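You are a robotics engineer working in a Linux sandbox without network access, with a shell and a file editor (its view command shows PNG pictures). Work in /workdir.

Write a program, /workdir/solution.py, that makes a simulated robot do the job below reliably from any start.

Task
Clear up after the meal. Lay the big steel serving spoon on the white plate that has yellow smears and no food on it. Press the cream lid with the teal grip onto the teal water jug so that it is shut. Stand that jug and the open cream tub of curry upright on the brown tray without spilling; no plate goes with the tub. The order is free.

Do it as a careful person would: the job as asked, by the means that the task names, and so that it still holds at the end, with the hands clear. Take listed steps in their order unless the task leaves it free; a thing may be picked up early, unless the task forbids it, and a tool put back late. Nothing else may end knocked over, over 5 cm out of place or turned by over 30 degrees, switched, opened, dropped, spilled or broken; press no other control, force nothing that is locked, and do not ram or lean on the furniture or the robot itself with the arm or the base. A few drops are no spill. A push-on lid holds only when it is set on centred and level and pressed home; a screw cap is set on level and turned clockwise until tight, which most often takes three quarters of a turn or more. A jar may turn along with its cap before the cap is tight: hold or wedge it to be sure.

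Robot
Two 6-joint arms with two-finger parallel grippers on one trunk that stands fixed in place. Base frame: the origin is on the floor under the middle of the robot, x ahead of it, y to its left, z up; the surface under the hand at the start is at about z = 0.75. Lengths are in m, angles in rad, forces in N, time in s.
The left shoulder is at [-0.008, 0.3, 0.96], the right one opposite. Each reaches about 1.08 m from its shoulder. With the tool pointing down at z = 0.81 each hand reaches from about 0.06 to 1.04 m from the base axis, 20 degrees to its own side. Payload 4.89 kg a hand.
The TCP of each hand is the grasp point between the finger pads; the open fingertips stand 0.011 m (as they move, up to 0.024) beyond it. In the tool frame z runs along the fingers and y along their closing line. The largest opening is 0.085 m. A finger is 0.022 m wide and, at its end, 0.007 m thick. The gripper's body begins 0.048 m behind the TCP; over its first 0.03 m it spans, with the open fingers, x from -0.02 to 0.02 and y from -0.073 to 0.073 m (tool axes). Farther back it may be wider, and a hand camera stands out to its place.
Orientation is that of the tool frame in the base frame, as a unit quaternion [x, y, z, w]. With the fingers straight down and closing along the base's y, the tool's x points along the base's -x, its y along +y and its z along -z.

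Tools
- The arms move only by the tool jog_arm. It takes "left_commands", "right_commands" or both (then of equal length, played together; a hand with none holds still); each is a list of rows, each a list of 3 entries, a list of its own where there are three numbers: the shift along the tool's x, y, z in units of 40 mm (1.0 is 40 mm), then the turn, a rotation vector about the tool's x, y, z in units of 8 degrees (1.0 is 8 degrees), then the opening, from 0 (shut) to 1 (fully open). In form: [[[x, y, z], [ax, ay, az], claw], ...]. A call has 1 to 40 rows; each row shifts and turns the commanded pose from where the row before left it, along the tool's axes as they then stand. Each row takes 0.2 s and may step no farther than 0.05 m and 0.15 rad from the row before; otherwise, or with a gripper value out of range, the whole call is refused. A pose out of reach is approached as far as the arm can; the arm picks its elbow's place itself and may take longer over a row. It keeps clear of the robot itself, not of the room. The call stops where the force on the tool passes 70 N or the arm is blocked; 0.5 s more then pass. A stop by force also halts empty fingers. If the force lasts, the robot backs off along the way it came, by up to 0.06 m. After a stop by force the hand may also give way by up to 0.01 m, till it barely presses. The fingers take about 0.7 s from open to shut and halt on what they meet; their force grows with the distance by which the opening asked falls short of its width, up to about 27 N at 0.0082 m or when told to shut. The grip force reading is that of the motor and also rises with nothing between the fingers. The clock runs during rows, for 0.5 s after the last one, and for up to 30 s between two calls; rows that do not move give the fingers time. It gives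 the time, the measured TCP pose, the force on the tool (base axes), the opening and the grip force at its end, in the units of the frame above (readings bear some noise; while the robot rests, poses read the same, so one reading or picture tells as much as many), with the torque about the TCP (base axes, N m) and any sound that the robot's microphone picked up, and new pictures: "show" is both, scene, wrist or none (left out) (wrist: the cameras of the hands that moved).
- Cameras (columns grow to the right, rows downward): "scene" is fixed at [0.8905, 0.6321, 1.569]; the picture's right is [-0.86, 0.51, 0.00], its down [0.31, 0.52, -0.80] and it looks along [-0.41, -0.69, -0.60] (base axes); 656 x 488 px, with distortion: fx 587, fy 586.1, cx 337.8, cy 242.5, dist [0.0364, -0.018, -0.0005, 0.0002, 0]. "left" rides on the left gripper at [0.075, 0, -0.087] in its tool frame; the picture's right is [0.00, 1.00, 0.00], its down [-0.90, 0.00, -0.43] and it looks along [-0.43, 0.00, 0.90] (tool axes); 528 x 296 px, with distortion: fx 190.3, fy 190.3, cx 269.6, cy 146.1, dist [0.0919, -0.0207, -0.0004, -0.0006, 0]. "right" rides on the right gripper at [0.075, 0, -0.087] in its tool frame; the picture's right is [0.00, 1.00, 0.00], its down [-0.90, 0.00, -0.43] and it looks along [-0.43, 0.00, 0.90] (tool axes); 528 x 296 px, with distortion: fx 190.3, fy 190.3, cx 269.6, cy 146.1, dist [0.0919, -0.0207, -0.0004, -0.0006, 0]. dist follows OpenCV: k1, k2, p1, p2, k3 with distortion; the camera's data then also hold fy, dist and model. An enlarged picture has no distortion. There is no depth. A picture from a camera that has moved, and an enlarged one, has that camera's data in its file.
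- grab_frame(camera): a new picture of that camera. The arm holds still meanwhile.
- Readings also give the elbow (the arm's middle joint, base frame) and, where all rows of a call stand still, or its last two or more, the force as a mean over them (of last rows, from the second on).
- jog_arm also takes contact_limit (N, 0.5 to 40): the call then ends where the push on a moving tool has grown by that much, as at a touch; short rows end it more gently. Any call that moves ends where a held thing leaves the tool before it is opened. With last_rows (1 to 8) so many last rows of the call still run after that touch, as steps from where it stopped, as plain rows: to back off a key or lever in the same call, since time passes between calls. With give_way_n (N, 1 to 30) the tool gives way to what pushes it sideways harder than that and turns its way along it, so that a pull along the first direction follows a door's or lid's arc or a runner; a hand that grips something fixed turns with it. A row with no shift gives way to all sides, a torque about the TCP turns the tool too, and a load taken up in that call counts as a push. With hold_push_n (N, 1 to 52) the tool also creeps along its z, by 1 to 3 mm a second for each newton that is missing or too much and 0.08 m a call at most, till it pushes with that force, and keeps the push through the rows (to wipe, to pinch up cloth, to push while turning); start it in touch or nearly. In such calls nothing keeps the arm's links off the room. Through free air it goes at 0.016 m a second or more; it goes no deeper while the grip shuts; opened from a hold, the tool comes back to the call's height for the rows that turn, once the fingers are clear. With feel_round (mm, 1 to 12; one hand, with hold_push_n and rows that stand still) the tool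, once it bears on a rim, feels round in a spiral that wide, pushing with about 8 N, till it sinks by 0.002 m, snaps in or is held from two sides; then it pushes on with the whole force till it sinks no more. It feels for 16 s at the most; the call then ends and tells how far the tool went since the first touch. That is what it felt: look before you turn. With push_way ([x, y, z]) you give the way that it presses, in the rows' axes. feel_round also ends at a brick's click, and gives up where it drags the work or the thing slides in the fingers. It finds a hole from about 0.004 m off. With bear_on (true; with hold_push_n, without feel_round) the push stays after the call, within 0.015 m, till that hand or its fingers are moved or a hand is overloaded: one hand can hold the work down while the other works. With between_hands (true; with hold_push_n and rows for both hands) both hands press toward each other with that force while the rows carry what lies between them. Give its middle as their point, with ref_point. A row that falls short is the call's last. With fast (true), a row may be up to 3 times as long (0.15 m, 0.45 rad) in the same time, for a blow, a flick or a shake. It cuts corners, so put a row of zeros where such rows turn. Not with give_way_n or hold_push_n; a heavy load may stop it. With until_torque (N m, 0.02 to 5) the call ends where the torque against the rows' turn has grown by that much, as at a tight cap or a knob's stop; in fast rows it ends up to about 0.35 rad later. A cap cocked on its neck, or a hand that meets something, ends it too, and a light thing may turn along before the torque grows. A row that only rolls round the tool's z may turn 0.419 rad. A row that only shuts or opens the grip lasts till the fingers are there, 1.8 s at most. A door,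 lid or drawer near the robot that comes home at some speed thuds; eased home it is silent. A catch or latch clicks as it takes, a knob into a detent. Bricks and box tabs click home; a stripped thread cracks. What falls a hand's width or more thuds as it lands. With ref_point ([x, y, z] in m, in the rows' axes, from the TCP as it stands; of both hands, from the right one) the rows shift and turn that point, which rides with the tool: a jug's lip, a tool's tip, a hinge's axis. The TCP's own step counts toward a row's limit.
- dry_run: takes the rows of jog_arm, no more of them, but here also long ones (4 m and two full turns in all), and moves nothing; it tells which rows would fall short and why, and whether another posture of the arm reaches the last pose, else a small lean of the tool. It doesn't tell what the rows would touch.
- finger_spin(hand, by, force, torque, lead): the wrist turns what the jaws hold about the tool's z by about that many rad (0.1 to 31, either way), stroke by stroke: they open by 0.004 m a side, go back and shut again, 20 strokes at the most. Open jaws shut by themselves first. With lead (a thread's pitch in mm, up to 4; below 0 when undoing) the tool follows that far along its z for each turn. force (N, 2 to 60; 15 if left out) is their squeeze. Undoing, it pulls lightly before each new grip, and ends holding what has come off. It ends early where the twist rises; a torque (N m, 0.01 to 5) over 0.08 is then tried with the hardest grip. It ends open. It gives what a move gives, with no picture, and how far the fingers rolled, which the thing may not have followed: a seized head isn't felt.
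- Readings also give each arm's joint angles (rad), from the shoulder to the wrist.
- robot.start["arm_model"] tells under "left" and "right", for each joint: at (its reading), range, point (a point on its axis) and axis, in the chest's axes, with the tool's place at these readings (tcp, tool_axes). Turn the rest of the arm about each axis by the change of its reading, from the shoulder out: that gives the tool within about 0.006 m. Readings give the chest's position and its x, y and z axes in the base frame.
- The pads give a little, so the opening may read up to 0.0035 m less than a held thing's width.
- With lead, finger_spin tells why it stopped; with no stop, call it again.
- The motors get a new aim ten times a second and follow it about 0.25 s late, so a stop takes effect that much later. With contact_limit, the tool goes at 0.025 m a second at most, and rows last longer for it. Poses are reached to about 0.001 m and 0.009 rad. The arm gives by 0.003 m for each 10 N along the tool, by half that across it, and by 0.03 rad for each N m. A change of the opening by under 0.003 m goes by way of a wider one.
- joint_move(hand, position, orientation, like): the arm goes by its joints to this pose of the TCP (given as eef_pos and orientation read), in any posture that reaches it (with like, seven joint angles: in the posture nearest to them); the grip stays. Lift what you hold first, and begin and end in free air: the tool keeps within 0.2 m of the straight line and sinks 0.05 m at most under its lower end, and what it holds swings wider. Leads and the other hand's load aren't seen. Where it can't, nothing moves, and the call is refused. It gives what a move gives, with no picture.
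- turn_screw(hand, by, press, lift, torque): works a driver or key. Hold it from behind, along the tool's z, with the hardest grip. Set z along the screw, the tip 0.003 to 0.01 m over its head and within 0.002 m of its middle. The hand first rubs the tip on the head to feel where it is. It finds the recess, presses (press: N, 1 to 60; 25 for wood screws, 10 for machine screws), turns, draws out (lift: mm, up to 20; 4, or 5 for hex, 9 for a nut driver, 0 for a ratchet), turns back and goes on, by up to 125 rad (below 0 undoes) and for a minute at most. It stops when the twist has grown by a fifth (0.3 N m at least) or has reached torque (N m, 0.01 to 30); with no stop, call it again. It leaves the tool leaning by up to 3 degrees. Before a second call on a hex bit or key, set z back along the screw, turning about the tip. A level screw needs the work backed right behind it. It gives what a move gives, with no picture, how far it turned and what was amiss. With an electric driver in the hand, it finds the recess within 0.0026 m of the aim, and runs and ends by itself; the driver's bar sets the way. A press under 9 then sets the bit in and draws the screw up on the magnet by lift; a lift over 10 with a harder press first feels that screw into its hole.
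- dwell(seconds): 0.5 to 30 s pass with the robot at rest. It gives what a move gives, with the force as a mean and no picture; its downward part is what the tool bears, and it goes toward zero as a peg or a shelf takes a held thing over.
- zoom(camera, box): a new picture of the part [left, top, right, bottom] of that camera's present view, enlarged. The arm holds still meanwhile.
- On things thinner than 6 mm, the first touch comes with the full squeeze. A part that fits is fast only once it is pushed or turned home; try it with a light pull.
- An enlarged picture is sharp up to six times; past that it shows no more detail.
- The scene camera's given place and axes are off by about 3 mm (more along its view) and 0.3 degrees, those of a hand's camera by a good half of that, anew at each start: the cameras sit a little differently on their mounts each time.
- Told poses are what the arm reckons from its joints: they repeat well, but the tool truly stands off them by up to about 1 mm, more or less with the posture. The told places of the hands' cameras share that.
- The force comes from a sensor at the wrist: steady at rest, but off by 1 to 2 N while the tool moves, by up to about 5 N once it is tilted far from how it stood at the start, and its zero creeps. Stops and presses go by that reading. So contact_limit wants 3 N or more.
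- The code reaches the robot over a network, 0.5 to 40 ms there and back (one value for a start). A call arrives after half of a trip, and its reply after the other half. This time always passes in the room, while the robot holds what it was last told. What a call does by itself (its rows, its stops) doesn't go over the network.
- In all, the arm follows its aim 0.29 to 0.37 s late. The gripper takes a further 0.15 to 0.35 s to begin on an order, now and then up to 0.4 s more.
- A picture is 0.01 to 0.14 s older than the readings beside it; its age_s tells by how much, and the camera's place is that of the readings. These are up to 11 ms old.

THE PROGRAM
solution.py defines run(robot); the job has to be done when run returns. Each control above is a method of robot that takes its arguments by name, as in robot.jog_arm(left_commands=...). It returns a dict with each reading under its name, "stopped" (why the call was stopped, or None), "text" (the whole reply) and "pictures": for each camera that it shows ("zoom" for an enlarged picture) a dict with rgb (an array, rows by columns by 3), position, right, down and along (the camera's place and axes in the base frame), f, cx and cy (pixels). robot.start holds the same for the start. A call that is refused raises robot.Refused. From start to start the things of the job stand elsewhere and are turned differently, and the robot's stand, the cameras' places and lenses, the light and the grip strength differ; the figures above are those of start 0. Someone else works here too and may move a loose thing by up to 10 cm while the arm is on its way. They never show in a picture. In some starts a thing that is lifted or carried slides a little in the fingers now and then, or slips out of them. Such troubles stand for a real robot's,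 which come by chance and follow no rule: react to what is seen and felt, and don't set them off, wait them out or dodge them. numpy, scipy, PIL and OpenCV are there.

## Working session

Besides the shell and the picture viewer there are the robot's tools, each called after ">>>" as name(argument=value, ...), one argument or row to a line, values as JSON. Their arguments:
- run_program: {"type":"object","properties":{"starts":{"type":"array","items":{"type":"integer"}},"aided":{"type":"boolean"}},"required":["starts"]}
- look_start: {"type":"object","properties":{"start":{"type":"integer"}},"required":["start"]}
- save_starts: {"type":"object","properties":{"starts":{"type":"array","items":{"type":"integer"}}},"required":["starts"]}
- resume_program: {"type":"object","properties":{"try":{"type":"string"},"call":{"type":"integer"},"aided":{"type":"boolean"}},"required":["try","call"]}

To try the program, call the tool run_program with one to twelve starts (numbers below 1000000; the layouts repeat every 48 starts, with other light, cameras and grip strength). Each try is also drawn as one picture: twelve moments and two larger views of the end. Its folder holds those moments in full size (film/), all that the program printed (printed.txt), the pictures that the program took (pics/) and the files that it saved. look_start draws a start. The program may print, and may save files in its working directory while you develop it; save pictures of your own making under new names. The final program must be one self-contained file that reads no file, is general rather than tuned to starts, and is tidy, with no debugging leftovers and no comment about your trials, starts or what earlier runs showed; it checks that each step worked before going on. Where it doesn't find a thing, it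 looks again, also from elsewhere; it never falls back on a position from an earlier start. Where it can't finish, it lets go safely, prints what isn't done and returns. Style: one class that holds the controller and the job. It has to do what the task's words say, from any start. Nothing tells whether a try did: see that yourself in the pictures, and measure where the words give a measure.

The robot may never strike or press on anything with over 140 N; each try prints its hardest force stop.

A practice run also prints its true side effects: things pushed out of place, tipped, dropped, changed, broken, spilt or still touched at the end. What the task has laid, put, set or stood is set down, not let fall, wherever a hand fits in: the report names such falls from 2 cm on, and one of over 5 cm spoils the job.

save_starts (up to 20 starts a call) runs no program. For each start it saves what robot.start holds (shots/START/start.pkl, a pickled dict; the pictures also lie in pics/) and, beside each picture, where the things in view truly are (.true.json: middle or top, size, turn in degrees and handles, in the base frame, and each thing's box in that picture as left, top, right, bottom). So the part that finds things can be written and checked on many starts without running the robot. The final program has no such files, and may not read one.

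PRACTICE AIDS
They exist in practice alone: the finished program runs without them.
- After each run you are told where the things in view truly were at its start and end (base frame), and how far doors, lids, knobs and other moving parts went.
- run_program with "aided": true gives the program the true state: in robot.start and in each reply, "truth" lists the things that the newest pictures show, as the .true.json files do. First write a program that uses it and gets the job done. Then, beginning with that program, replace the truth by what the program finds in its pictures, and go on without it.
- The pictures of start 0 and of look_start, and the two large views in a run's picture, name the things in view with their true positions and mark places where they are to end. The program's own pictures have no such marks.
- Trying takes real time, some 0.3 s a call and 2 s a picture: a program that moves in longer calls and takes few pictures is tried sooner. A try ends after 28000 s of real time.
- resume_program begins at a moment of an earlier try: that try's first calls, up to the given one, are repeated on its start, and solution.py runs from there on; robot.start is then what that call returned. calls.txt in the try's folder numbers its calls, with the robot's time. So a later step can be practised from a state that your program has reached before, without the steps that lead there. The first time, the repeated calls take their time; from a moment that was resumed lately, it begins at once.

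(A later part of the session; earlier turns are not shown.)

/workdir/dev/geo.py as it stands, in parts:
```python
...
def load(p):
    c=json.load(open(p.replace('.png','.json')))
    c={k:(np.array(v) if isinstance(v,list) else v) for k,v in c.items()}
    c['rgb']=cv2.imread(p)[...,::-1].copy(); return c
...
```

View /workdir/runs/023_start41/film.png

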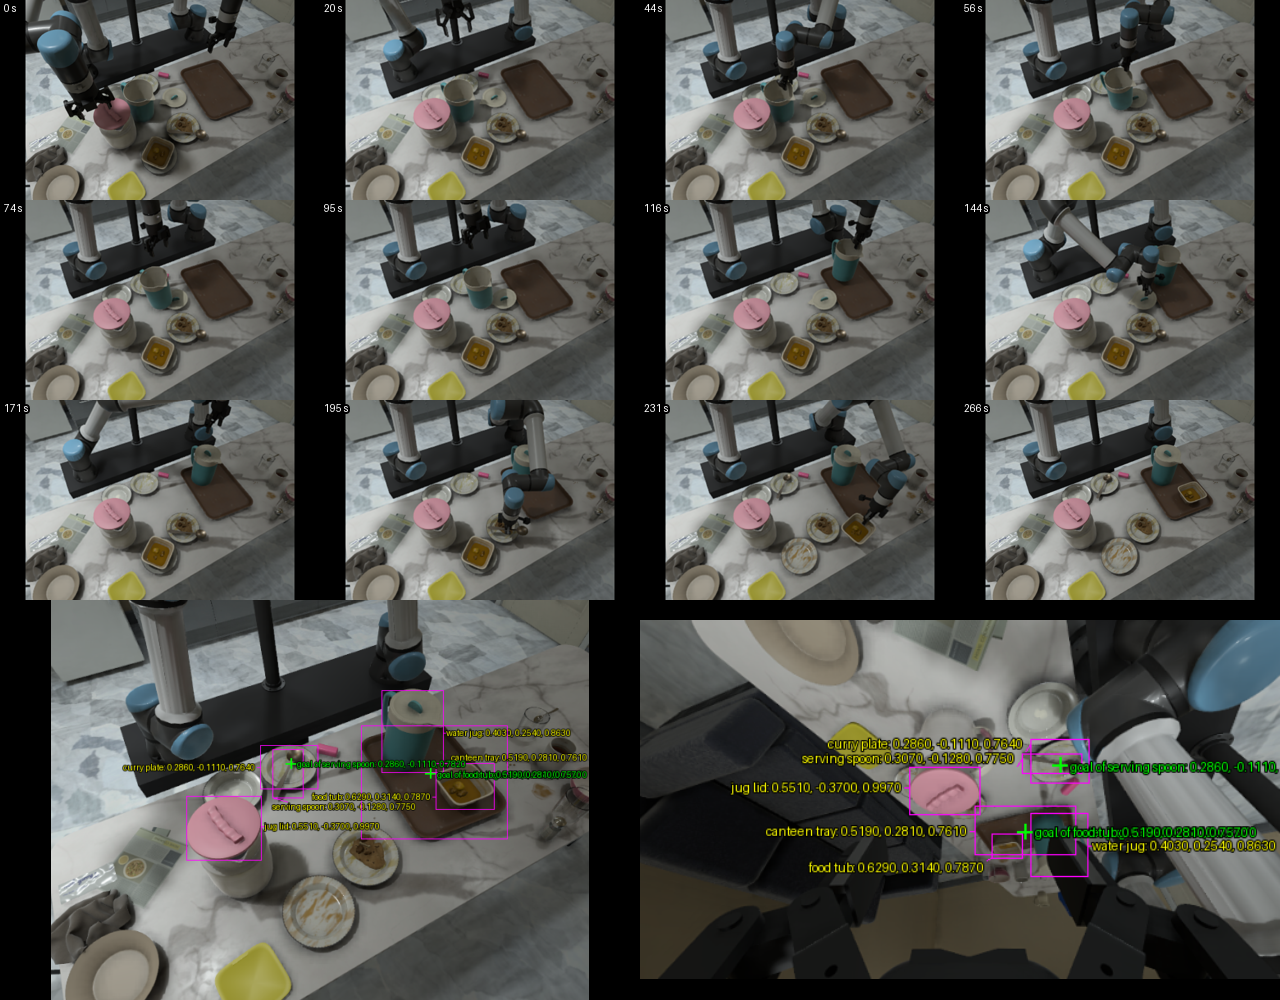

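View /workdir/view/m1.png

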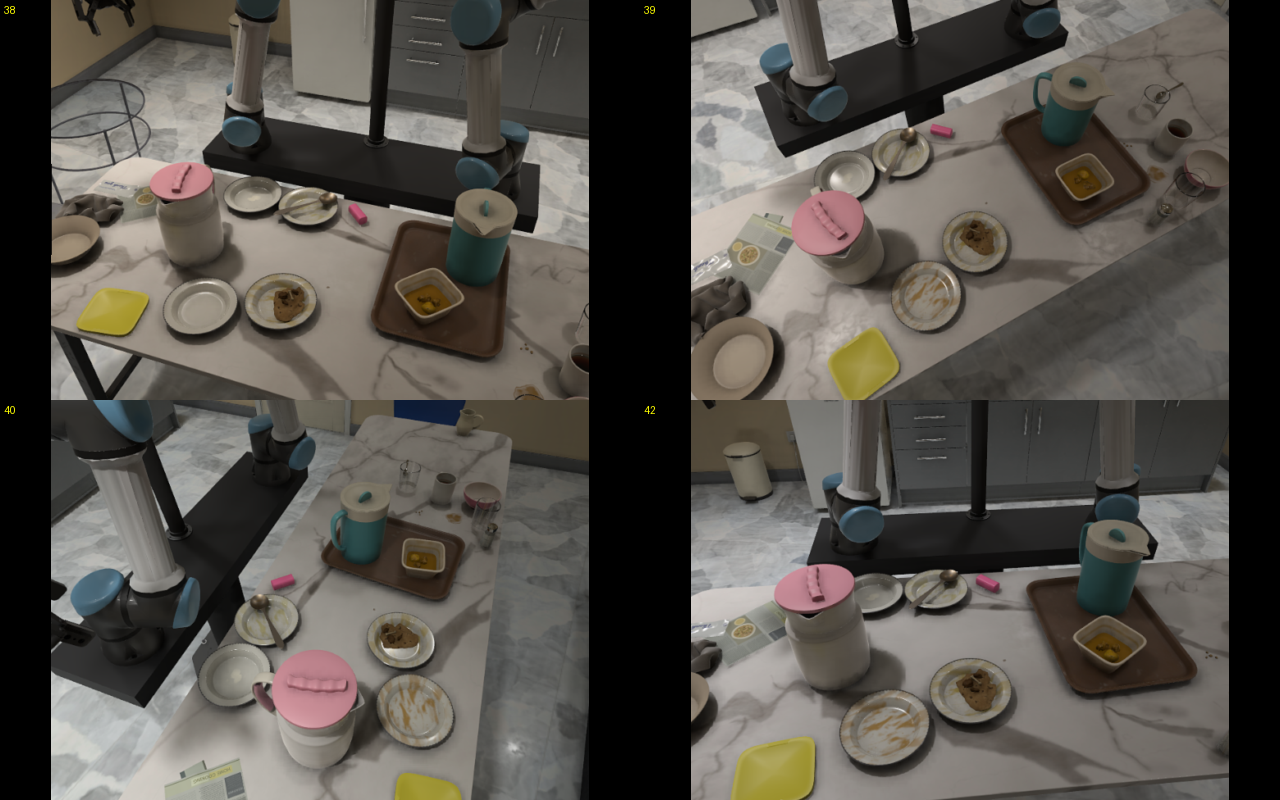

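View /workdir/view/m2.png

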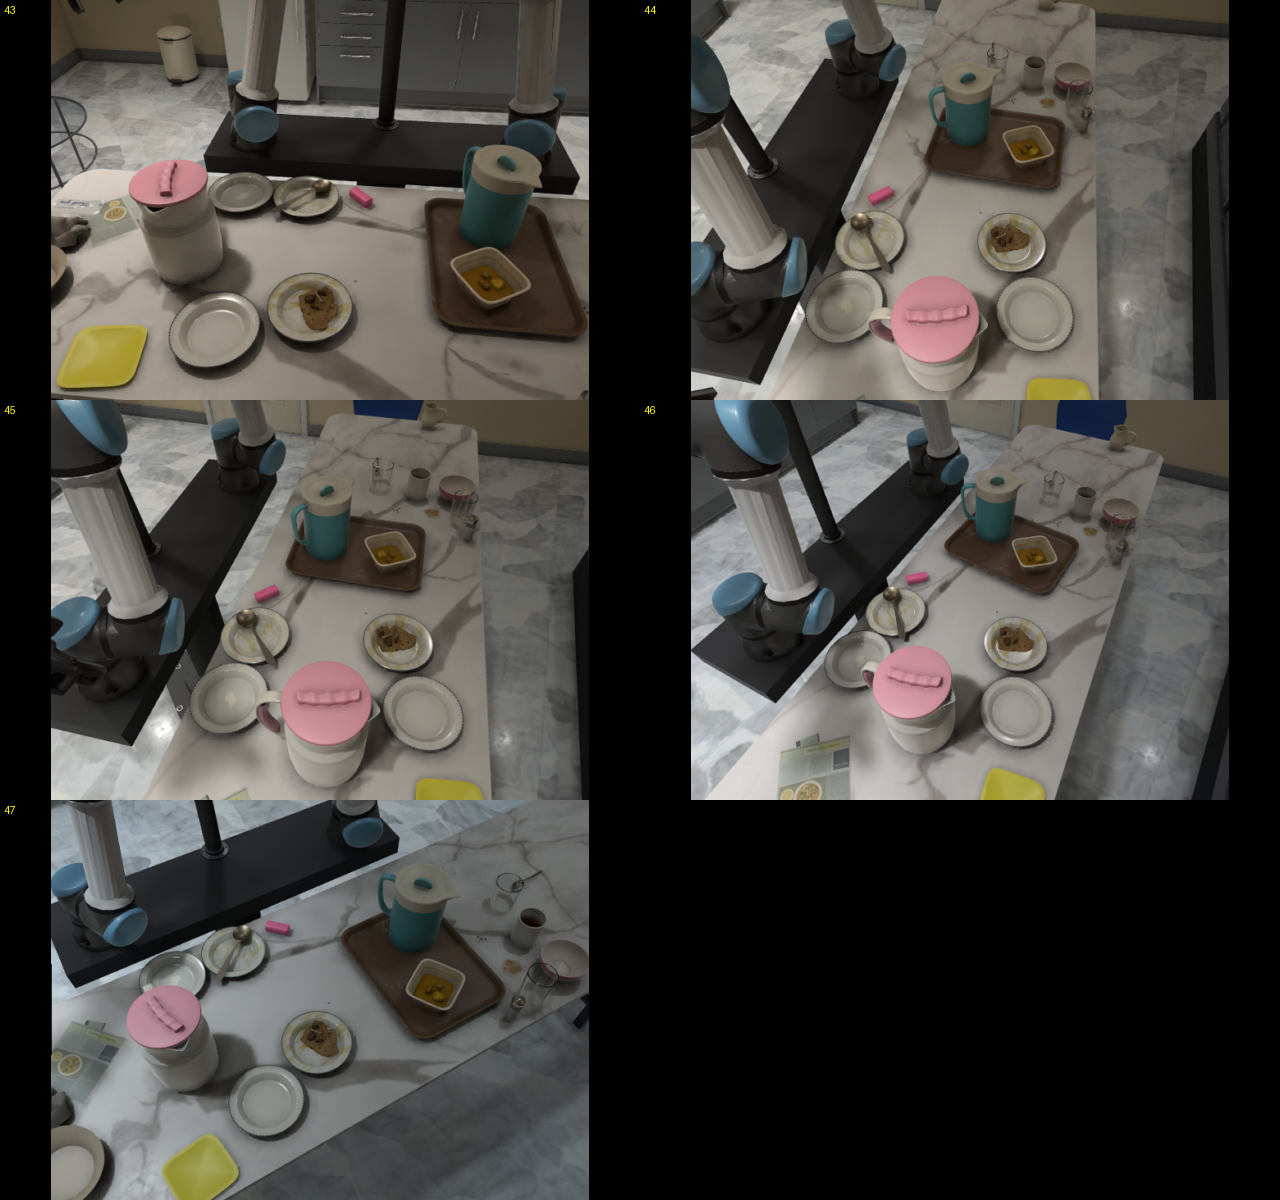

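```bash
cd /workdir && ls runs/023_start41/film && python3 -c "
from PIL import Image, ImageDraw
import glob
fs=sorted(glob.glob('runs/023_start41/film/*.png'))
M=Image.new('RGB',(1280,960))
for k,i in enumerate([1,4,5,6]):
    im=Image.open(fs[i]).convert('RGB').crop((210,90,423,250)).resize((640,480),Image.LANCZOS)
    ImageDraw.Draw(im).text((4,4),fs[i].split('/')[-1],fill=(255,255,0))
    M.paste(im,((k%2)*640,(k//2)*480))
M.save('view/m3.png')
"; md5sum solution.py runs/023_start41/solution.py; grep -nE "open\(|truth|imwrite|\.save|pickle|json" solution.py
```

```text
00_0s.png
01_20s.png
02_44s.png
03_56s.png
04_74s.png
05_95s.png
06_116s.png
07_144s.png
08_171s.png
09_195s.png
10_231s.png
11_266s.png
64cbfa2bc2b71f34c75d172fdb7e4f39  solution.py
64cbfa2bc2b71f34c75d172fdb7e4f39  runs/023_start41/solution.py
```

View /workdir/view/m3.png

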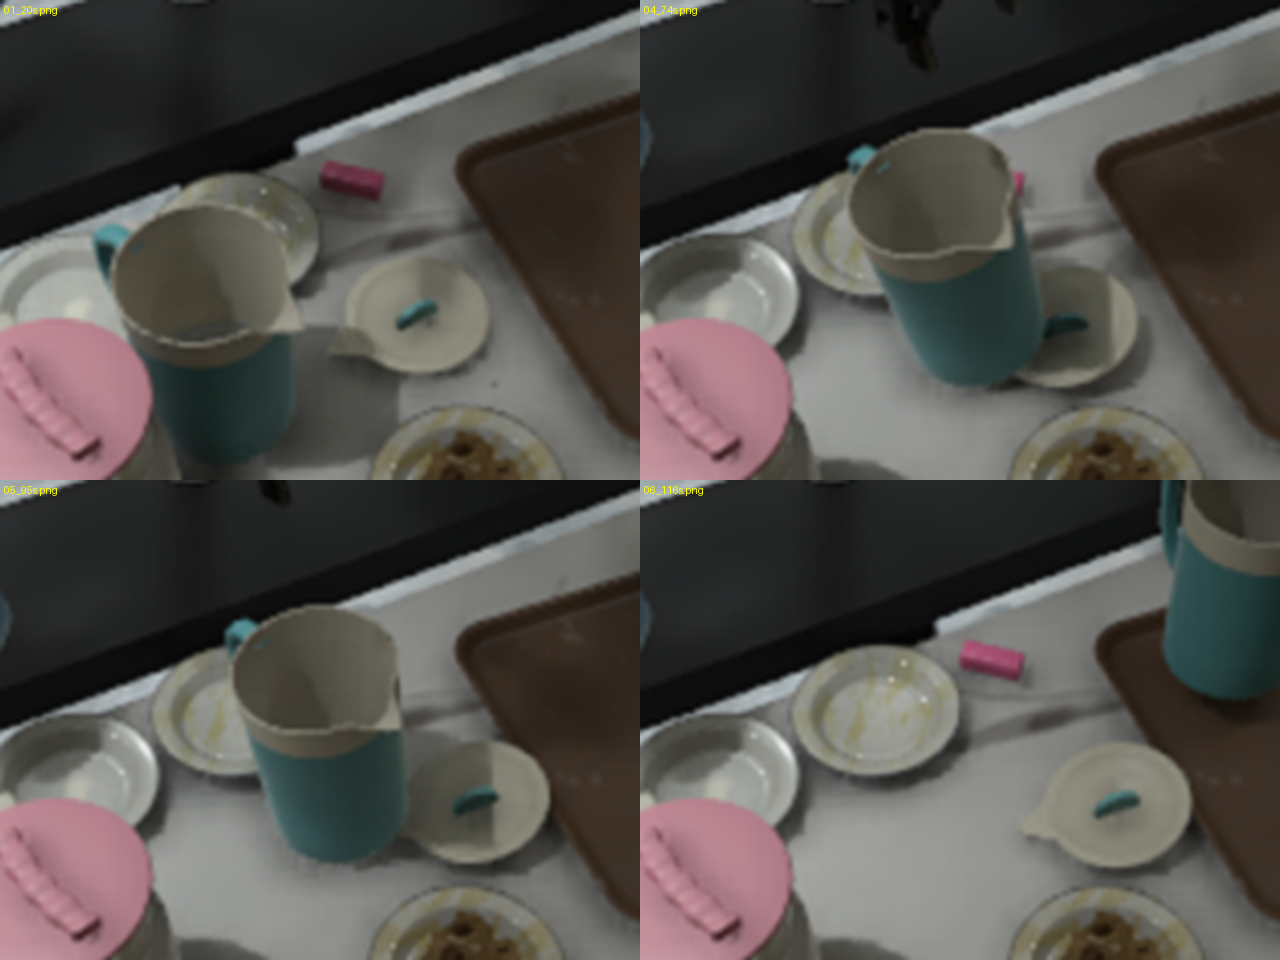

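>>> run_program(
  starts=[70001,123457,204862,318273,402519,517790,608834,713305,820946,901177,955508,999331],
)

```text
start 70001: the program ran to its end; ended at 235 s after 175 calls; force stops 0; side effects: none; picture: runs/024_start70001/film.png
truly, at the start (base frame, m): serving spoon middle [0.717, -0.157, 0.78], turned -125.0 degrees; curry plate middle [0.296, -0.217, 0.764], turned -50.0 degrees; water jug middle [0.46, -0.314, 0.859], turned 28.0 degrees; canteen tray middle [0.558, 0.217, 0.761], turned -176.0 degrees; food tub middle [0.749, -0.345, 0.788], turned -52.0 degrees; jug lid middle [0.551, -0.47, 0.997], turned 2.0 degrees; water jug middle [0.529, -0.471, 0.869], turned 2.0 degrees; jug lid middle [0.47, -0.106, 0.764], turned -90.0 degrees; chicken scrap middle [0.63, -0.132, 0.765], turned -117.0 degrees; chicken bone middle [0.645, -0.139, 0.766], turned -142.0 degrees; chicken scrap middle [0.672, -0.145, 0.765], turned -105.0 degrees; chicken scrap middle [0.651, -0.159, 0.767], turned -70.0 degrees; flatbread piece middle [0.665, -0.142, 0.758]; bread plate middle [0.675, -0.155, 0.764], turned -80.0 degrees
truly, at the end (base frame, m): serving spoon middle [0.317, -0.236, 0.774], turned -47.0 degrees; curry plate middle [0.296, -0.217, 0.764], turned -50.0 degrees; water jug middle [0.438, 0.188, 0.863], turned 21.0 degrees; canteen tray middle [0.558, 0.217, 0.761], turned -176.0 degrees; food tub middle [0.67, 0.198, 0.787], turned -71.0 degrees; jug lid middle [0.551, -0.47, 0.997], turned 2.0 degrees
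Setback: the jug has slid in the fingers.
All done.

start 123457: the program ran to its end; ended at 216 s after 148 calls; force stops 0; side effects: none; picture: runs/024_start123457/film.png
truly, at the start (base frame, m): serving spoon middle [0.767, -0.107, 0.78], turned -125.0 degrees; curry plate middle [0.346, -0.167, 0.764], turned -50.0 degrees; water jug middle [0.51, -0.264, 0.859], turned 28.0 degrees; canteen tray middle [0.558, 0.251, 0.761], turned -178.0 degrees; food tub middle [0.799, -0.295, 0.788], turned -52.0 degrees; jug lid middle [0.601, -0.42, 0.997], turned 2.0 degrees; water jug middle [0.579, -0.421, 0.869], turned 2.0 degrees; potato piece middle [0.776, -0.297, 0.777], turned -128.0 degrees; chicken piece middle [0.806, -0.316, 0.776], turned -28.0 degrees; tub lid middle [0.875, -0.5, 0.754], turned -82.0 degrees; chicken piece middle [0.808, -0.278, 0.777], turned -50.0 degrees; underplate middle [0.802, -0.291, 0.764], turned -70.0 degrees; newspaper sheet middle [0.453, -0.661, 0.751], its own corners [[0.451, -0.532, 0.751], [0.326, -0.638, 0.752], [0.454, -0.79, 0.75], [0.58, -0.684, 0.753]], 100% lying open; jug lid middle [0.52, -0.056, 0.764], turned -90.0 degrees; bread bowl middle [0.72, -0.765, 0.773], turned -90.0 degrees; paper scrap middle [0.375, -0.597, 0.751], its own corners [[0.378, -0.564, 0.75], [0.342, -0.605, 0.75], [0.373, -0.631, 0.75], [0.408, -0.589, 0.75]], 100% lying open
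truly, at the end (base frame, m): serving spoon middle [0.355, -0.178, 0.777], turned -51.0 degrees; curry plate middle [0.346, -0.167, 0.764], turned -50.0 degrees; water jug middle [0.449, 0.206, 0.863], turned 34.0 degrees; canteen tray middle [0.558, 0.251, 0.761], turned -178.0 degrees; food tub middle [0.667, 0.218, 0.787], turned -73.0 degrees; jug lid middle [0.601, -0.42, 0.997], turned 2.0 degrees
All done.

start 204862: the program ran to its end; ended at 211 s after 161 calls; force stops 0; side effects: none; picture: runs/024_start204862/film.png
truly, at the start (base frame, m): serving spoon middle [0.717, -0.107, 0.78], turned -125.0 degrees; curry plate middle [0.296, -0.167, 0.764], turned -50.0 degrees; water jug middle [0.46, -0.264, 0.859], turned 28.0 degrees; canteen tray middle [0.501, 0.283, 0.761], turned 174.0 degrees; food tub middle [0.749, -0.295, 0.788], turned -52.0 degrees; jug lid middle [0.551, -0.42, 0.997], turned 2.0 degrees; water jug middle [0.529, -0.421, 0.869], turned 2.0 degrees; yoghurt plate middle [0.296, -0.355, 0.764], turned -15.0 degrees
truly, at the end (base frame, m): serving spoon middle [0.306, -0.177, 0.777], turned -49.0 degrees; curry plate middle [0.296, -0.167, 0.764], turned -50.0 degrees; water jug middle [0.394, 0.334, 0.863], turned 27.0 degrees; canteen tray middle [0.501, 0.283, 0.761], turned 174.0 degrees; food tub middle [0.6, 0.237, 0.787], turned 129.0 degrees; jug lid middle [0.551, -0.42, 0.997], turned 2.0 degrees; jug lid middle [0.416, 0.345, 0.974], turned 26.0 degrees
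All done.

start 318273: the program ran to its end; ended at 408 s after 273 calls; force stops 0; side effects: serving spoon was dropped, not set down; serving spoon was let fall 8 cm into its place; picture: runs/024_start318273/film.png
truly, at the start (base frame, m): serving spoon middle [0.767, -0.107, 0.78], turned -125.0 degrees; curry plate middle [0.346, -0.167, 0.764], turned -50.0 degrees; water jug middle [0.51, -0.264, 0.859], turned 28.0 degrees; canteen tray middle [0.619, 0.264, 0.761], turned 4.0 degrees; food tub middle [0.799, -0.295, 0.788], turned -52.0 degrees; jug lid middle [0.601, -0.42, 0.997], turned 2.0 degrees; water jug middle [0.579, -0.421, 0.869], turned 2.0 degrees
truly, at the end (base frame, m): serving spoon middle [0.635, -0.052, 0.753], turned -125.0 degrees; curry plate middle [0.346, -0.167, 0.764], turned -50.0 degrees; water jug middle [0.721, 0.272, 0.863], turned 36.0 degrees; canteen tray middle [0.619, 0.264, 0.761], turned 4.0 degrees; food tub middle [0.519, 0.3, 0.787], turned -25.0 degrees; jug lid middle [0.601, -0.42, 0.997], turned 2.0 degrees
Setback: the spoon slipped out of the fingers.
Setback: the fingers did not get hold of the spoon.
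Setback: the fingers did not get hold of the spoon.
Setback: the fingers did not get hold of the spoon.
Setback: the fingers did not get hold of the spoon.
Setback: the fingers did not get hold of the spoon.
Setback: the fingers did not get hold of the spoon.
Setback: the fingers did not get hold of the spoon.
Setback: the fingers did not get hold of the spoon.
Setback: the fingers did not get hold of the spoon.
Not done: lay the serving spoon on the smeared plate.

start 402519: the program ran to its end; ended at 209 s after 160 calls; force stops 0; side effects: none; picture: runs/024_start402519/film.png
truly, at the start (base frame, m): serving spoon middle [0.767, -0.157, 0.78], turned -125.0 degrees; curry plate middle [0.346, -0.217, 0.764], turned -50.0 degrees; water jug middle [0.51, -0.314, 0.859], turned 28.0 degrees; canteen tray middle [0.611, 0.263, 0.761], turned 180.0 degrees; food tub middle [0.799, -0.345, 0.788], turned -52.0 degrees; jug lid middle [0.601, -0.47, 0.997], turned 2.0 degrees; water jug middle [0.579, -0.471, 0.869], turned 2.0 degrees; jug lid middle [0.52, -0.106, 0.764], turned -90.0 degrees
truly, at the end (base frame, m): serving spoon middle [0.353, -0.228, 0.777], turned -51.0 degrees; curry plate middle [0.346, -0.217, 0.764], turned -50.0 degrees; water jug middle [0.502, 0.303, 0.863], turned 32.0 degrees; canteen tray middle [0.611, 0.263, 0.761], turned 180.0 degrees; food tub middle [0.717, 0.225, 0.787], turned -91.0 degrees; jug lid middle [0.601, -0.47, 0.997], turned 2.0 degrees
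All done.

start 517790: the program ran to its end; ended at 260 s after 178 calls; force stops 0; side effects: none; picture: runs/024_start517790/film.png
truly, at the start (base frame, m): serving spoon middle [0.717, -0.157, 0.78], turned -125.0 degrees; curry plate middle [0.296, -0.217, 0.764], turned -50.0 degrees; water jug middle [0.46, -0.314, 0.859], turned 28.0 degrees; canteen tray middle [0.519, 0.216, 0.761], turned -164.0 degrees; food tub middle [0.749, -0.345, 0.788], turned -52.0 degrees; jug lid middle [0.551, -0.47, 0.997], turned 2.0 degrees; water jug middle [0.529, -0.471, 0.869], turned 2.0 degrees; jug lid middle [0.47, -0.106, 0.764], turned -90.0 degrees; toothpick holder middle [0.279, -0.061, 0.764], turned -46.0 degrees; chicken scrap middle [0.63, -0.132, 0.765], turned -117.0 degrees; chicken bone middle [0.645, -0.139, 0.766], turned -142.0 degrees; holder cap middle [0.255, -0.084, 0.764], turned -49.0 degrees; chicken scrap middle [0.651, -0.159, 0.767], turned -70.0 degrees
truly, at the end (base frame, m): serving spoon middle [0.313, -0.237, 0.775], turned -52.0 degrees; curry plate middle [0.296, -0.217, 0.764], turned -50.0 degrees; water jug middle [0.402, 0.221, 0.863], turned 34.0 degrees; canteen tray middle [0.519, 0.216, 0.761], turned -164.0 degrees; food tub middle [0.633, 0.209, 0.787], turned -149.0 degrees; jug lid middle [0.551, -0.47, 0.997], turned 2.0 degrees
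Setback: the jug has slid in the fingers.
Setback: the lid has slid in the fingers.
All done.

start 608834: the program ran to its end; ended at 215 s after 155 calls; force stops 0; side effects: none; picture: runs/024_start608834/film.png
truly, at the start (base frame, m): serving spoon middle [0.717, -0.107, 0.78], turned -125.0 degrees; curry plate middle [0.296, -0.167, 0.764], turned -50.0 degrees; water jug middle [0.46, -0.264, 0.859], turned 28.0 degrees; canteen tray middle [0.519, 0.223, 0.761], turned 178.0 degrees; food tub middle [0.749, -0.295, 0.788], turned -52.0 degrees; jug lid middle [0.551, -0.42, 0.997], turned 2.0 degrees; water jug middle [0.529, -0.421, 0.869], turned 2.0 degrees; potato piece middle [0.726, -0.297, 0.777], turned -128.0 degrees; chicken piece middle [0.756, -0.316, 0.776], turned -28.0 degrees; chicken piece middle [0.758, -0.278, 0.777], turned -50.0 degrees; underplate middle [0.752, -0.291, 0.764], turned -70.0 degrees; chicken scrap middle [0.651, -0.109, 0.767], turned -70.0 degrees; yoghurt plate middle [0.296, -0.355, 0.764], turned -15.0 degrees; chicken bone middle [0.645, -0.089, 0.766], turned -142.0 degrees
truly, at the end (base frame, m): serving spoon middle [0.307, -0.177, 0.777], turned -48.0 degrees; curry plate middle [0.296, -0.167, 0.764], turned -50.0 degrees; water jug middle [0.408, 0.224, 0.863], turned 30.0 degrees; canteen tray middle [0.519, 0.223, 0.761], turned 178.0 degrees; food tub middle [0.621, 0.179, 0.787], turned 118.0 degrees; jug lid middle [0.551, -0.42, 0.997], turned 2.0 degrees
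All done.

start 713305: the program ran to its end; ended at 203 s after 159 calls; force stops 0; side effects: none; picture: runs/024_start713305/film.png
truly, at the start (base frame, m): serving spoon middle [0.767, -0.057, 0.78], turned -125.0 degrees; curry plate middle [0.346, -0.117, 0.764], turned -50.0 degrees; water jug middle [0.51, -0.214, 0.859], turned 28.0 degrees; canteen tray middle [0.471, 0.332, 0.761], turned 87.0 degrees; food tub middle [0.799, -0.245, 0.788], turned -52.0 degrees; jug lid middle [0.601, -0.37, 0.997], turned 2.0 degrees; water jug middle [0.579, -0.371, 0.869], turned 2.0 degrees; yoghurt plate middle [0.346, -0.305, 0.764], turned -15.0 degrees
truly, at the end (base frame, m): serving spoon middle [0.354, -0.127, 0.777], turned -49.0 degrees; curry plate middle [0.346, -0.117, 0.764], turned -50.0 degrees; water jug middle [0.509, 0.432, 0.863], turned 28.0 degrees; canteen tray middle [0.471, 0.332, 0.761], turned 87.0 degrees; food tub middle [0.425, 0.232, 0.787], turned 12.0 degrees; jug lid middle [0.532, 0.444, 0.974], turned 27.0 degrees
All done.

start 820946: the program ran to its end; ended at 223 s after 151 calls; force stops 0; side effects: none; picture: runs/024_start820946/film.png
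truly, at the start (base frame, m): serving spoon middle [0.717, -0.107, 0.78], turned -125.0 degrees; curry plate middle [0.296, -0.167, 0.764], turned -50.0 degrees; water jug middle [0.46, -0.264, 0.859], turned 28.0 degrees; canteen tray middle [0.519, 0.223, 0.761], turned 178.0 degrees; food tub middle [0.749, -0.295, 0.788], turned -52.0 degrees; jug lid middle [0.551, -0.42, 0.997], turned 2.0 degrees; water jug middle [0.529, -0.421, 0.869], turned 2.0 degrees; potato piece middle [0.726, -0.297, 0.777], turned -128.0 degrees; chicken piece middle [0.756, -0.316, 0.776], turned -28.0 degrees; chicken piece middle [0.758, -0.278, 0.777], turned -50.0 degrees; underplate middle [0.752, -0.291, 0.764], turned -70.0 degrees; tub lid middle [0.825, -0.5, 0.754], turned -82.0 degrees; jug lid middle [0.47, -0.056, 0.764], turned -90.0 degrees; chicken scrap middle [0.63, -0.082, 0.765], turned -117.0 degrees
truly, at the end (base frame, m): serving spoon middle [0.303, -0.175, 0.777], turned -43.0 degrees; curry plate middle [0.296, -0.167, 0.764], turned -50.0 degrees; water jug middle [0.404, 0.23, 0.863], turned 29.0 degrees; canteen tray middle [0.519, 0.223, 0.761], turned 178.0 degrees; food tub middle [0.618, 0.184, 0.787], turned 132.0 degrees; jug lid middle [0.551, -0.42, 0.997], turned 2.0 degrees
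All done.

start 901177: the program ran to its end; ended at 204 s after 155 calls; force stops 0; side effects: none; picture: runs/024_start901177/film.png
truly, at the start (base frame, m): serving spoon middle [0.767, -0.057, 0.78], turned -125.0 degrees; curry plate middle [0.346, -0.117, 0.764], turned -50.0 degrees; water jug middle [0.51, -0.214, 0.859], turned 28.0 degrees; canteen tray middle [0.471, 0.332, 0.761], turned 87.0 degrees; food tub middle [0.799, -0.245, 0.788], turned -52.0 degrees; jug lid middle [0.601, -0.37, 0.997], turned 2.0 degrees; water jug middle [0.579, -0.371, 0.869], turned 2.0 degrees; potato piece middle [0.776, -0.247, 0.777], turned -128.0 degrees; yoghurt plate middle [0.346, -0.305, 0.764], turned -15.0 degrees; chicken piece middle [0.806, -0.266, 0.776], turned -28.0 degrees; jug lid middle [0.52, -0.006, 0.764], turned -90.0 degrees; chicken piece middle [0.808, -0.228, 0.777], turned -50.0 degrees; underplate middle [0.802, -0.241, 0.764], turned -70.0 degrees
truly, at the end (base frame, m): serving spoon middle [0.354, -0.126, 0.777], turned -47.0 degrees; curry plate middle [0.346, -0.117, 0.764], turned -50.0 degrees; water jug middle [0.511, 0.431, 0.863], turned 27.0 degrees; canteen tray middle [0.471, 0.332, 0.761], turned 87.0 degrees; food tub middle [0.426, 0.231, 0.787], turned 12.0 degrees; jug lid middle [0.533, 0.443, 0.974], turned 26.0 degrees
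All done.

start 955508: the program ran to its end; ended at 215 s after 159 calls; force stops 0; side effects: none; picture: runs/024_start955508/film.png
truly, at the start (base frame, m): serving spoon middle [0.717, -0.157, 0.78], turned -125.0 degrees; curry plate middle [0.296, -0.217, 0.764], turned -50.0 degrees; water jug middle [0.46, -0.314, 0.859], turned 28.0 degrees; canteen tray middle [0.392, 0.293, 0.761], turned 94.0 degrees; food tub middle [0.749, -0.345, 0.788], turned -52.0 degrees; jug lid middle [0.551, -0.47, 0.997], turned 2.0 degrees; water jug middle [0.529, -0.471, 0.869], turned 2.0 degrees; yoghurt plate middle [0.296, -0.405, 0.764], turned -15.0 degrees; potato piece middle [0.726, -0.347, 0.777], turned -128.0 degrees; chicken piece middle [0.756, -0.366, 0.776], turned -28.0 degrees; jug lid middle [0.47, -0.106, 0.764], turned -90.0 degrees; chicken piece middle [0.758, -0.328, 0.777], turned -50.0 degrees; underplate middle [0.752, -0.341, 0.764], turned -70.0 degrees
truly, at the end (base frame, m): serving spoon middle [0.304, -0.226, 0.777], turned -51.0 degrees; curry plate middle [0.296, -0.217, 0.764], turned -50.0 degrees; water jug middle [0.377, 0.382, 0.863], turned 21.0 degrees; canteen tray middle [0.392, 0.293, 0.761], turned 94.0 degrees; food tub middle [0.438, 0.18, 0.787], turned -101.0 degrees; jug lid middle [0.551, -0.47, 0.997], turned 2.0 degrees; jug lid middle [0.402, 0.392, 0.974], turned 23.0 degrees
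All done.

start 999331: the program ran to its end; ended at 201 s after 151 calls; force stops 0; side effects: none; picture: runs/024_start999331/film.png
truly, at the start (base frame, m): serving spoon middle [0.717, -0.107, 0.78], turned -125.0 degrees; curry plate middle [0.296, -0.167, 0.764], turned -50.0 degrees; water jug middle [0.46, -0.264, 0.859], turned 28.0 degrees; canteen tray middle [0.533, 0.261, 0.761], turned -13.0 degrees; food tub middle [0.749, -0.295, 0.788], turned -52.0 degrees; jug lid middle [0.551, -0.42, 0.997], turned 2.0 degrees; water jug middle [0.529, -0.421, 0.869], turned 2.0 degrees; jug lid middle [0.47, -0.056, 0.764], turned -90.0 degrees; potato piece middle [0.726, -0.297, 0.777], turned -128.0 degrees; chicken piece middle [0.756, -0.316, 0.776], turned -28.0 degrees; chicken scrap middle [0.63, -0.082, 0.765], turned -117.0 degrees; chicken piece middle [0.758, -0.278, 0.777], turned -50.0 degrees; chicken bone middle [0.645, -0.089, 0.766], turned -142.0 degrees; tub lid middle [0.825, -0.5, 0.754], turned -82.0 degrees; underplate middle [0.752, -0.291, 0.764], turned -70.0 degrees; chicken scrap middle [0.672, -0.095, 0.765], turned -105.0 degrees
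truly, at the end (base frame, m): serving spoon middle [0.305, -0.177, 0.777], turned -44.0 degrees; curry plate middle [0.296, -0.167, 0.764], turned -50.0 degrees; water jug middle [0.433, 0.323, 0.863], turned 33.0 degrees; canteen tray middle [0.533, 0.261, 0.761], turned -13.0 degrees; food tub middle [0.622, 0.204, 0.787], turned 122.0 degrees; jug lid middle [0.551, -0.42, 0.997], turned 2.0 degrees
All done.
```

View /workdir/runs/024_start318273/film.png

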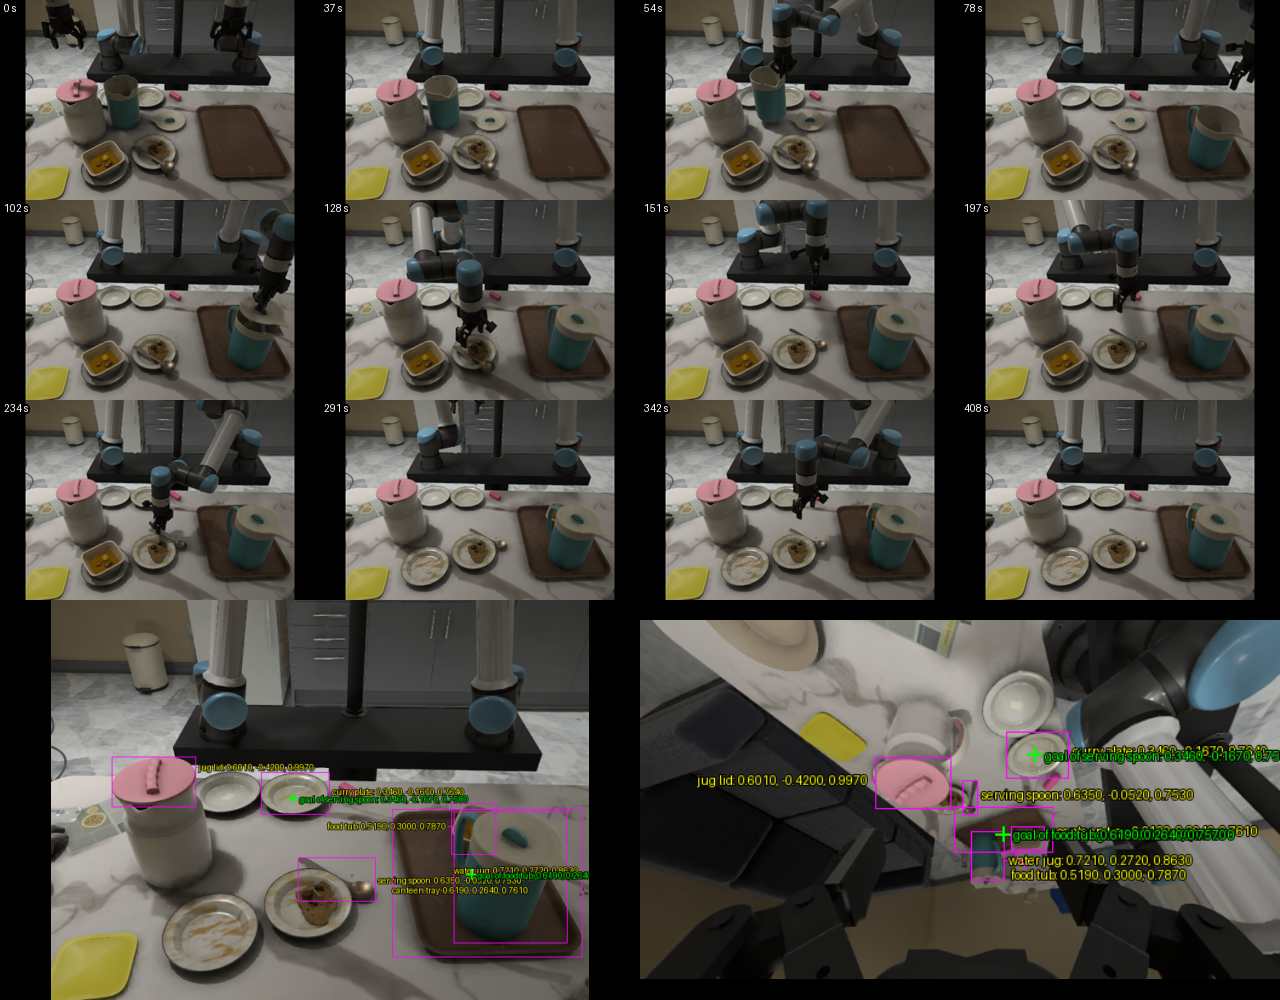

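```bash
cd /workdir; sed -n 75,135p runs/024_start318273/calls.txt | tr '\n' ';'; echo; ls runs/024_start318273/pics | grep png | tr '\n' ' '; echo; ls dev; cat dev/hook.py; cat dev/build.sh; cat dev/ed.py
```

```text
75 103.2 s jog_arm;76 106.1 s jog_arm;77 108.3 s jog_arm;78 110.6 s jog_arm;79 112.5 s jog_arm;80 114.1 s jog_arm;81 115.2 s jog_arm;82 115.2 s grab_frame;83 115.7 s zoom;84 120.1 s jog_arm;85 120.9 s jog_arm;86 127.2 s jog_arm;87 127.2 s grab_frame;88 128.0 s zoom;89 130.2 s jog_arm;90 130.2 s grab_frame;91 131.4 s jog_arm;92 134.4 s jog_arm;93 135.7 s jog_arm;94 137.5 s jog_arm;95 139.8 s jog_arm;96 141.1 s jog_arm;97 142.9 s jog_arm;98 144.6 s jog_arm;99 151.1 s jog_arm;100 152.0 s jog_arm;101 152.0 s grab_frame;102 152.7 s zoom;103 158.1 s jog_arm;104 158.9 s jog_arm;105 164.1 s jog_arm;106 164.1 s grab_frame;107 164.9 s zoom;108 167.3 s jog_arm;109 167.4 s grab_frame;110 168.6 s jog_arm;111 170.4 s jog_arm;112 171.2 s jog_arm;113 173.1 s jog_arm;114 175.2 s jog_arm;115 180.7 s jog_arm;116 181.6 s jog_arm;117 186.2 s jog_arm;118 186.2 s grab_frame;119 186.9 s zoom;120 189.2 s jog_arm;121 189.2 s grab_frame;122 190.4 s jog_arm;123 192.7 s jog_arm;124 193.6 s jog_arm;125 195.4 s jog_arm;126 197.3 s jog_arm;127 203.8 s jog_arm;128 203.8 s grab_frame;129 204.5 s zoom;130 206.7 s jog_arm;131 206.7 s grab_frame;132 207.9 s jog_arm;133 209.9 s jog_arm;134 210.8 s jog_arm;135 212.6 s jog_arm;
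000_left.png 000_right.png 000_scene.png 004_right.png 005_zoom.png 006_zoom.png 007_zoom.png 009_zoom.png 010_zoom.png 012_zoom.png 013_zoom.png 014_zoom.png 015_zoom.png 016_zoom.png 017_zoom.png 022_left.png 023_zoom.png 025_left.png 031_left.png 032_left.png 035_left.png 037_left.png 039_left.png 042_left.png 044_left.png 046_left.png 049_left.png 051_left.png 052_right.png 053_zoom.png 054_zoom.png 055_zoom.png 061_left.png 062_zoom.png 064_left.png 065_zoom.png 066_zoom.png 067_right.png 068_zoom.png 069_zoom.png 070_zoom.png 072_left.png 073_zoom.png 076_left.png 077_zoom.png 079_left.png 085_left.png 088_left.png 098_left.png 099_zoom.png 104_right.png 105_zoom.png 108_right.png 122_right.png 123_zoom.png 128_left.png 129_zoom.png 131_left.png 142_right.png 143_zoom.png 145_right.png 153_right.png 154_zoom.png 156_right.png 167_left.png 168_zoom.png 170_left.png 178_left.png 179_zoom.png 182_left.png 187_left.png 188_left.png 190_left.png 192_left.png 195_left.png 197_left.png 199_left.png 201_left.png 203_left.png 205_left.png 207_left.png 208_right.png 209_zoom.png 210_zoom.png 216_left.png 217_zoom.png 218_left.png 219_zoom.png 220_zoom.png 221_zoom.png 226_right.png 227_zoom.png 228_right.png 229_zoom.png 230_right.png 231_zoom.png 232_right.png 233_zoom.png 234_right.png 235_zoom.png 238_right.png 239_zoom.png 241_right.png 249_right.png 250_zoom.png 252_right.png 264_left.png 265_zoom.png 267_left.png 275_left.png 276_zoom.png 278_left.png 288_right.png 289_zoom.png 291_right.png 299_right.png 300_zoom.png 301_right.png 302_zoom.png 303_right.png 304_zoom.png 305_right.png 306_zoom.png 307_right.png 308_zoom.png 
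b_vision_v1.py
base.py
build.sh
col.py
drop.py
drop2.py
drop3.py
drop4.py
ds.py
ed.py
ends.py
evalv.py
fake.py
fing.py
fing2.py
geo.py
hook.py
look.py
montage.py
old_aided.py
press_a.py
show.sh
slid.py
slides.py
stats.py
stuck.py
summ.py
t1.py
t10.py
t2.py
t20.py
t3.py
t4.py
t5.py
t6.py
t7.py
t8.py
t9.py
tplan.py
tplan2.py
v1.py


# ======== dev only ========
import pickle, time as _time
np.set_printoptions(precision=3,suppress=True,linewidth=200)
_LOG=[]; _DATA=[]; _T={}
def _log(*a): _LOG.append(' '.join(str(x) for x in a))
def _true(name):
    n,s,off,h={'tray':('canteen tray',.43,0,.02),'jug':('water jug',.229,.009,.218),'lid':('jug lid',.182,-.0163,.016),'tub':('food tub',.136,0,.063),'spoon':('serving spoon',.208,0,0),'plate':('curry plate',.185,0,.027),'other jug':('jug lid',.162,0,0)}[name]
    for (a,b),t in _T.items():
        if a==n and abs(b-s)<.003:
            z=t['foot_top_z'][0]+h
            if name=='other jug': z=TABLE+.243
            if name=='spoon': z=t['centre'][2]+.007
            return place(np.array(t['centre'][:2])+off*toward(t['yaw']),z,t['yaw']+(180 if name=='spoon' else 0))
class _Robot:
    def __init__(s,r): s.r=r; s.start=r.start; s.Refused=r.Refused; s.job=None; s.upd(r.start)
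    def upd(s,r):
        for t in r.get('truth') or []:
            k=(t['name'],t.get('size',[0])[0]); o=_T.get(k); _T[k]=t
            if o and 'piece' not in k[0] and 'scrap' not in k[0] and 'crumb' not in k[0] and 'tumbler' not in k[0] and 'centre' in t and np.linalg.norm(np.array(t['centre'])-o['centre'])>.004:
                j=s.job
                if j.load and j.load.name in k[0] and k[1] not in(.241,.162):
                    _log('     held',(joined(inverse(j.here()),_true(j.load.name))-inverse(j.load.grip))[:4]*[1e3,1e3,1e3,1],'tilt',t.get('tilt'))
                else: _log('     MOVED',k,o['centre'],o.get('yaw'),'->',t['centre'],t.get('yaw'),t.get('tilt'))
    def __getattr__(s,n):
        def f(**kw):
            r=getattr(s.r,n)(**kw)
            if n=='jog_arm':
                h=s.job.hand; s.job.state=r
                _log(f"  t={r['time']:.1f} {h[0]} n={len(kw[h+'_commands'])}",{k:v for k,v in kw.items() if 'comm' not in k} or '',np.round(s.job.here()[:3],4).tolist(),np.round(s.job.here()[3:],1).tolist(),'F',r[h+'_force'],'M',r[h+'_moment'],'w',r[h+'_gripper_width'],(r['stopped'] or '')[:60],*[l for l in r['text'].split('\n') if 'heard' in l or 'leant' in l])
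            s.upd(r); return r
        return f
_sightings=sightings
def sightings(picture,name,near,radius,most,leans):
    f=_sightings(picture,name,near,radius,most,leans); t=_true(name)
    def d(p):
        if t is None: return str(np.round(p[:5],3).tolist())
        e=p-t; e[3]=0 if name in('plate','other jug') else wrapped(2*e[3])/2 if name in('tub','tray') else wrapped(e[3])
        return ('T'+str(np.round(e[:5]*[1e3,1e3,1e3,1,1],1).tolist())) if apart(p,t)<.02 else 'F'+str(np.round(p[:6 if len(leans)>1 else 2],2).tolist())
    _log('    see',name,('lean ' if len(leans)>1 else '')+('zoom' if radius<.04 else f'r={radius}'),*[f'{l:.2f}{d(p)}'.replace(' ','') for l,p in f[:3 if radius>.04 else 1]],np.array(plate_marks(picture,f[0][1])) if f and name=='plate' and radius<.04 else '')
    _DATA.append((name,{k:v for k,v in picture.items() if k not in('light','tint')},near,radius,most,t))
    return f
_shown=outline_shown; _H=[]
def outline_shown(picture,form,at):
    import sys
    l=_shown(picture,form,at); who=sys._getframe(1).f_code.co_name
    if who!='likeness':
        name=[n for n in SHAPES if SHAPES[n] is form][0]; t=_true(name); _H.append((l if who=='measure' else l/max(project(picture,spread(at,form.points))[2].mean(),.3)-12*apart(at,sys._getframe(1).f_locals['guess']),at))
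        if who=='measure' or len(_H)==4:
            b,a=max(_H,key=lambda p:p[0]); o=max([x for x,y in _H if abs(y[2]-a[2])>.007]+[0]); _H.clear()
            _log('    close',name,round(b,2),'' if t is None else (a-t)[:3]*1e3,who.strip('<>'),'other',round(o,2),a[4:]); _DATA.append((name,{k:v for k,v in picture.items() if k not in('light','tint')},a,0,who,t))
    return l
def _wrap(n):
    g=getattr(ClearUp,n)
    def f(s,*a,**k):
        if n!='plan': _log(n.upper(),*[x for x in a if isinstance(x,(str,list))])
        try: r=g(s,*a,**k)
        except Setback as e:
            if n=='do': _log('SETBACK',e)
            raise
        if n=='plan': _log('PLAN',r.name,r.hand,round(r.cost,2),r.grip,r.spot)
        elif r is not None and n in('lower','has_moved'): _log('  ->',n,r)
        return r
    setattr(ClearUp,n,f)
for _n in 'do plan search grasp lift carry lower press_lid release put_back review has_moved'.split():
    if hasattr(ClearUp,_n): _wrap(_n)
def run(robot):
    _LOG.clear(); _DATA.clear(); _T.clear()
    r=_Robot(robot); j=r.job=ClearUp(r)
    try: _main(j)
    finally:
        open('log.txt','w').write('\n'.join(_LOG)+'\n'); pickle.dump(_DATA,open('data.pkl','wb')); print('t',j.state['time'])
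def _main(j): j.work()
#!/bin/bash
cd /workdir; cat src/a_head.py src/b_vision.py src/c_plan.py src/d_job.py "$@" > solution.py && python3 -c "import solution" && wc -l solution.py
V,P,J,H='/workdir/src/b_vision.py','/workdir/src/c_plan.py','/workdir/src/d_job.py','/workdir/dev/hook.py'
def sub(f,a,b):
    s=open(f).read(); assert s.count(a)==1,(f,a,s.count(a)); open(f,'w').write(s.replace(a,b))
def between(f,a,b,new):
    s=open(f).read(); i=s.index(a); j=s.index(b,i); open(f,'w').write(s[:i]+new+s[j:])
```

```bash
cd /workdir && python3 -c "
from PIL import Image, ImageDraw
import json
d='runs/024_start318273/pics/'
fs=['104_right','108_right','122_right','123_zoom','131_left','145_right','156_right','170_left']
M=Image.new('RGB',(1400,4*392))
for k,f in enumerate(fs):
    im=Image.open(d+f+'.png').convert('RGB'); im=im.point(lambda v:min(255,int(v*1.5))); s=min(700/im.size[0],392/im.size[1]); im=im.resize((int(im.size[0]*s),int(im.size[1]*s)),Image.LANCZOS)
    ImageDraw.Draw(im).text((4,4),f,fill=(255,255,0))
    M.paste(im,((k%2)*700,(k//2)*392))
    j=json.load(open(d+f+'.json')); print(f,j.get('position'))
M.save('view/m3.png')
"; cat dev/drop4.py; cat dev/stuck.py | head -40; cat dev/slides.py
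```

```text
104_right [0.8268, -0.0389, 1.0058]
108_right [0.8019, -0.0524, 0.9495]
122_right [0.5484, -0.102, 1.1184]
123_zoom [0.5485, -0.1019, 1.1183]
131_left [0.6579, -0.0182, 0.9261]
145_right [0.5938, -0.1097, 0.9318]
156_right [0.6696, 0.0006, 0.9233]
170_left [0.5766, -0.1334, 0.9423]

def _main(j):
    rng=np.random.default_rng(int(j.robot.start['pictures']['scene']['f']*1000))
    todo={'jug','tub','lid','spoon'}; carry=j.carry
    def carry2():
        name=j.load.name
        if name in todo:
            todo.remove(name)
            _,path=route(j.hand,j.here(),raised(j.drop_place(j.load),LIFT),obstacles_among(j.things,name),laden_bulk(name,j.load.grip),CHORES[name].open_vessel)
            rel=np.array([joined(inverse(j.things['tray']),joined(p,inverse(j.load.grip))) for p in path])
            out=np.maximum(abs(rel[:,0])-.21,abs(rel[:,1])-.155); want=rng.uniform(-.04,.04)
            k=int(np.argmin(abs(out-want))) if CHORES[name].open_vessel else int(rng.integers(2,31))
            print('drop',name,round(out[k],3))
            j.jog(jog_rows(path[:k+1],.02,0.0))
            j.robot.jog_arm(**{j.hand+'_commands':[[[0,0,0],[0,0,0],.3]]+[[[0,0,-.5],[0,0,0],.3]]*2}); j.hold_still(4)
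        return carry()
    j.carry=carry2
    j.work()

def _main(j):
    j.hand='right'; r=j.robot.r
    print(r.start['text'][:400])
    for k in ('right_joint angles','right_elbow','left_joint angles','left_elbow'): print(k,r.start[k])
    print(arm_pose('right',j.here())[1:])
    for name,d in dict(right=(0,-.03,0),fwd=(.03,0,0),down=(0,0,-.03),up=(0,0,.03)).items():
        rows=jog_rows(np.array([j.here(),j.here()+np.r_[d,0,0,0]]),.01,1.0)
        print(name,r.dry_run(right_commands=rows)['text'][:300])
    _,path=route('right',j.here(),POSTS['right'],np.zeros((0,4)))
    print(r.dry_run(right_commands=jog_rows(path,.04,1.0))['text'][:400])
    print(path[:4])
import glob,re,sys
for f in sorted(glob.glob(f'runs/{sys.argv[1]}*/log.txt')):
    do=ph=''; seq=[]; out=[]
    for l in open(f).read().split('\n')+['DO end']:
        w=l.split()
        if l[:1].isupper():
            if w[0]=='DO':
                if seq and (do in('jug','tub') or any(abs(z)>8 for p,z,t in seq)): out.append(do+' '+' '.join(f'{-z:.0f}'+(f'/{t}' if t>2 else '') for p,z,t in seq))
                do=w[1]; seq=[]
            ph=w[0]
        m=re.match(r'\s+held \[(.*)\] tilt (\d+)',l)
        if m: seq.append((ph,float(m[1].split()[2]),int(m[2])))
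    print(f.split('/')[1][9:],' | '.join(out))
```

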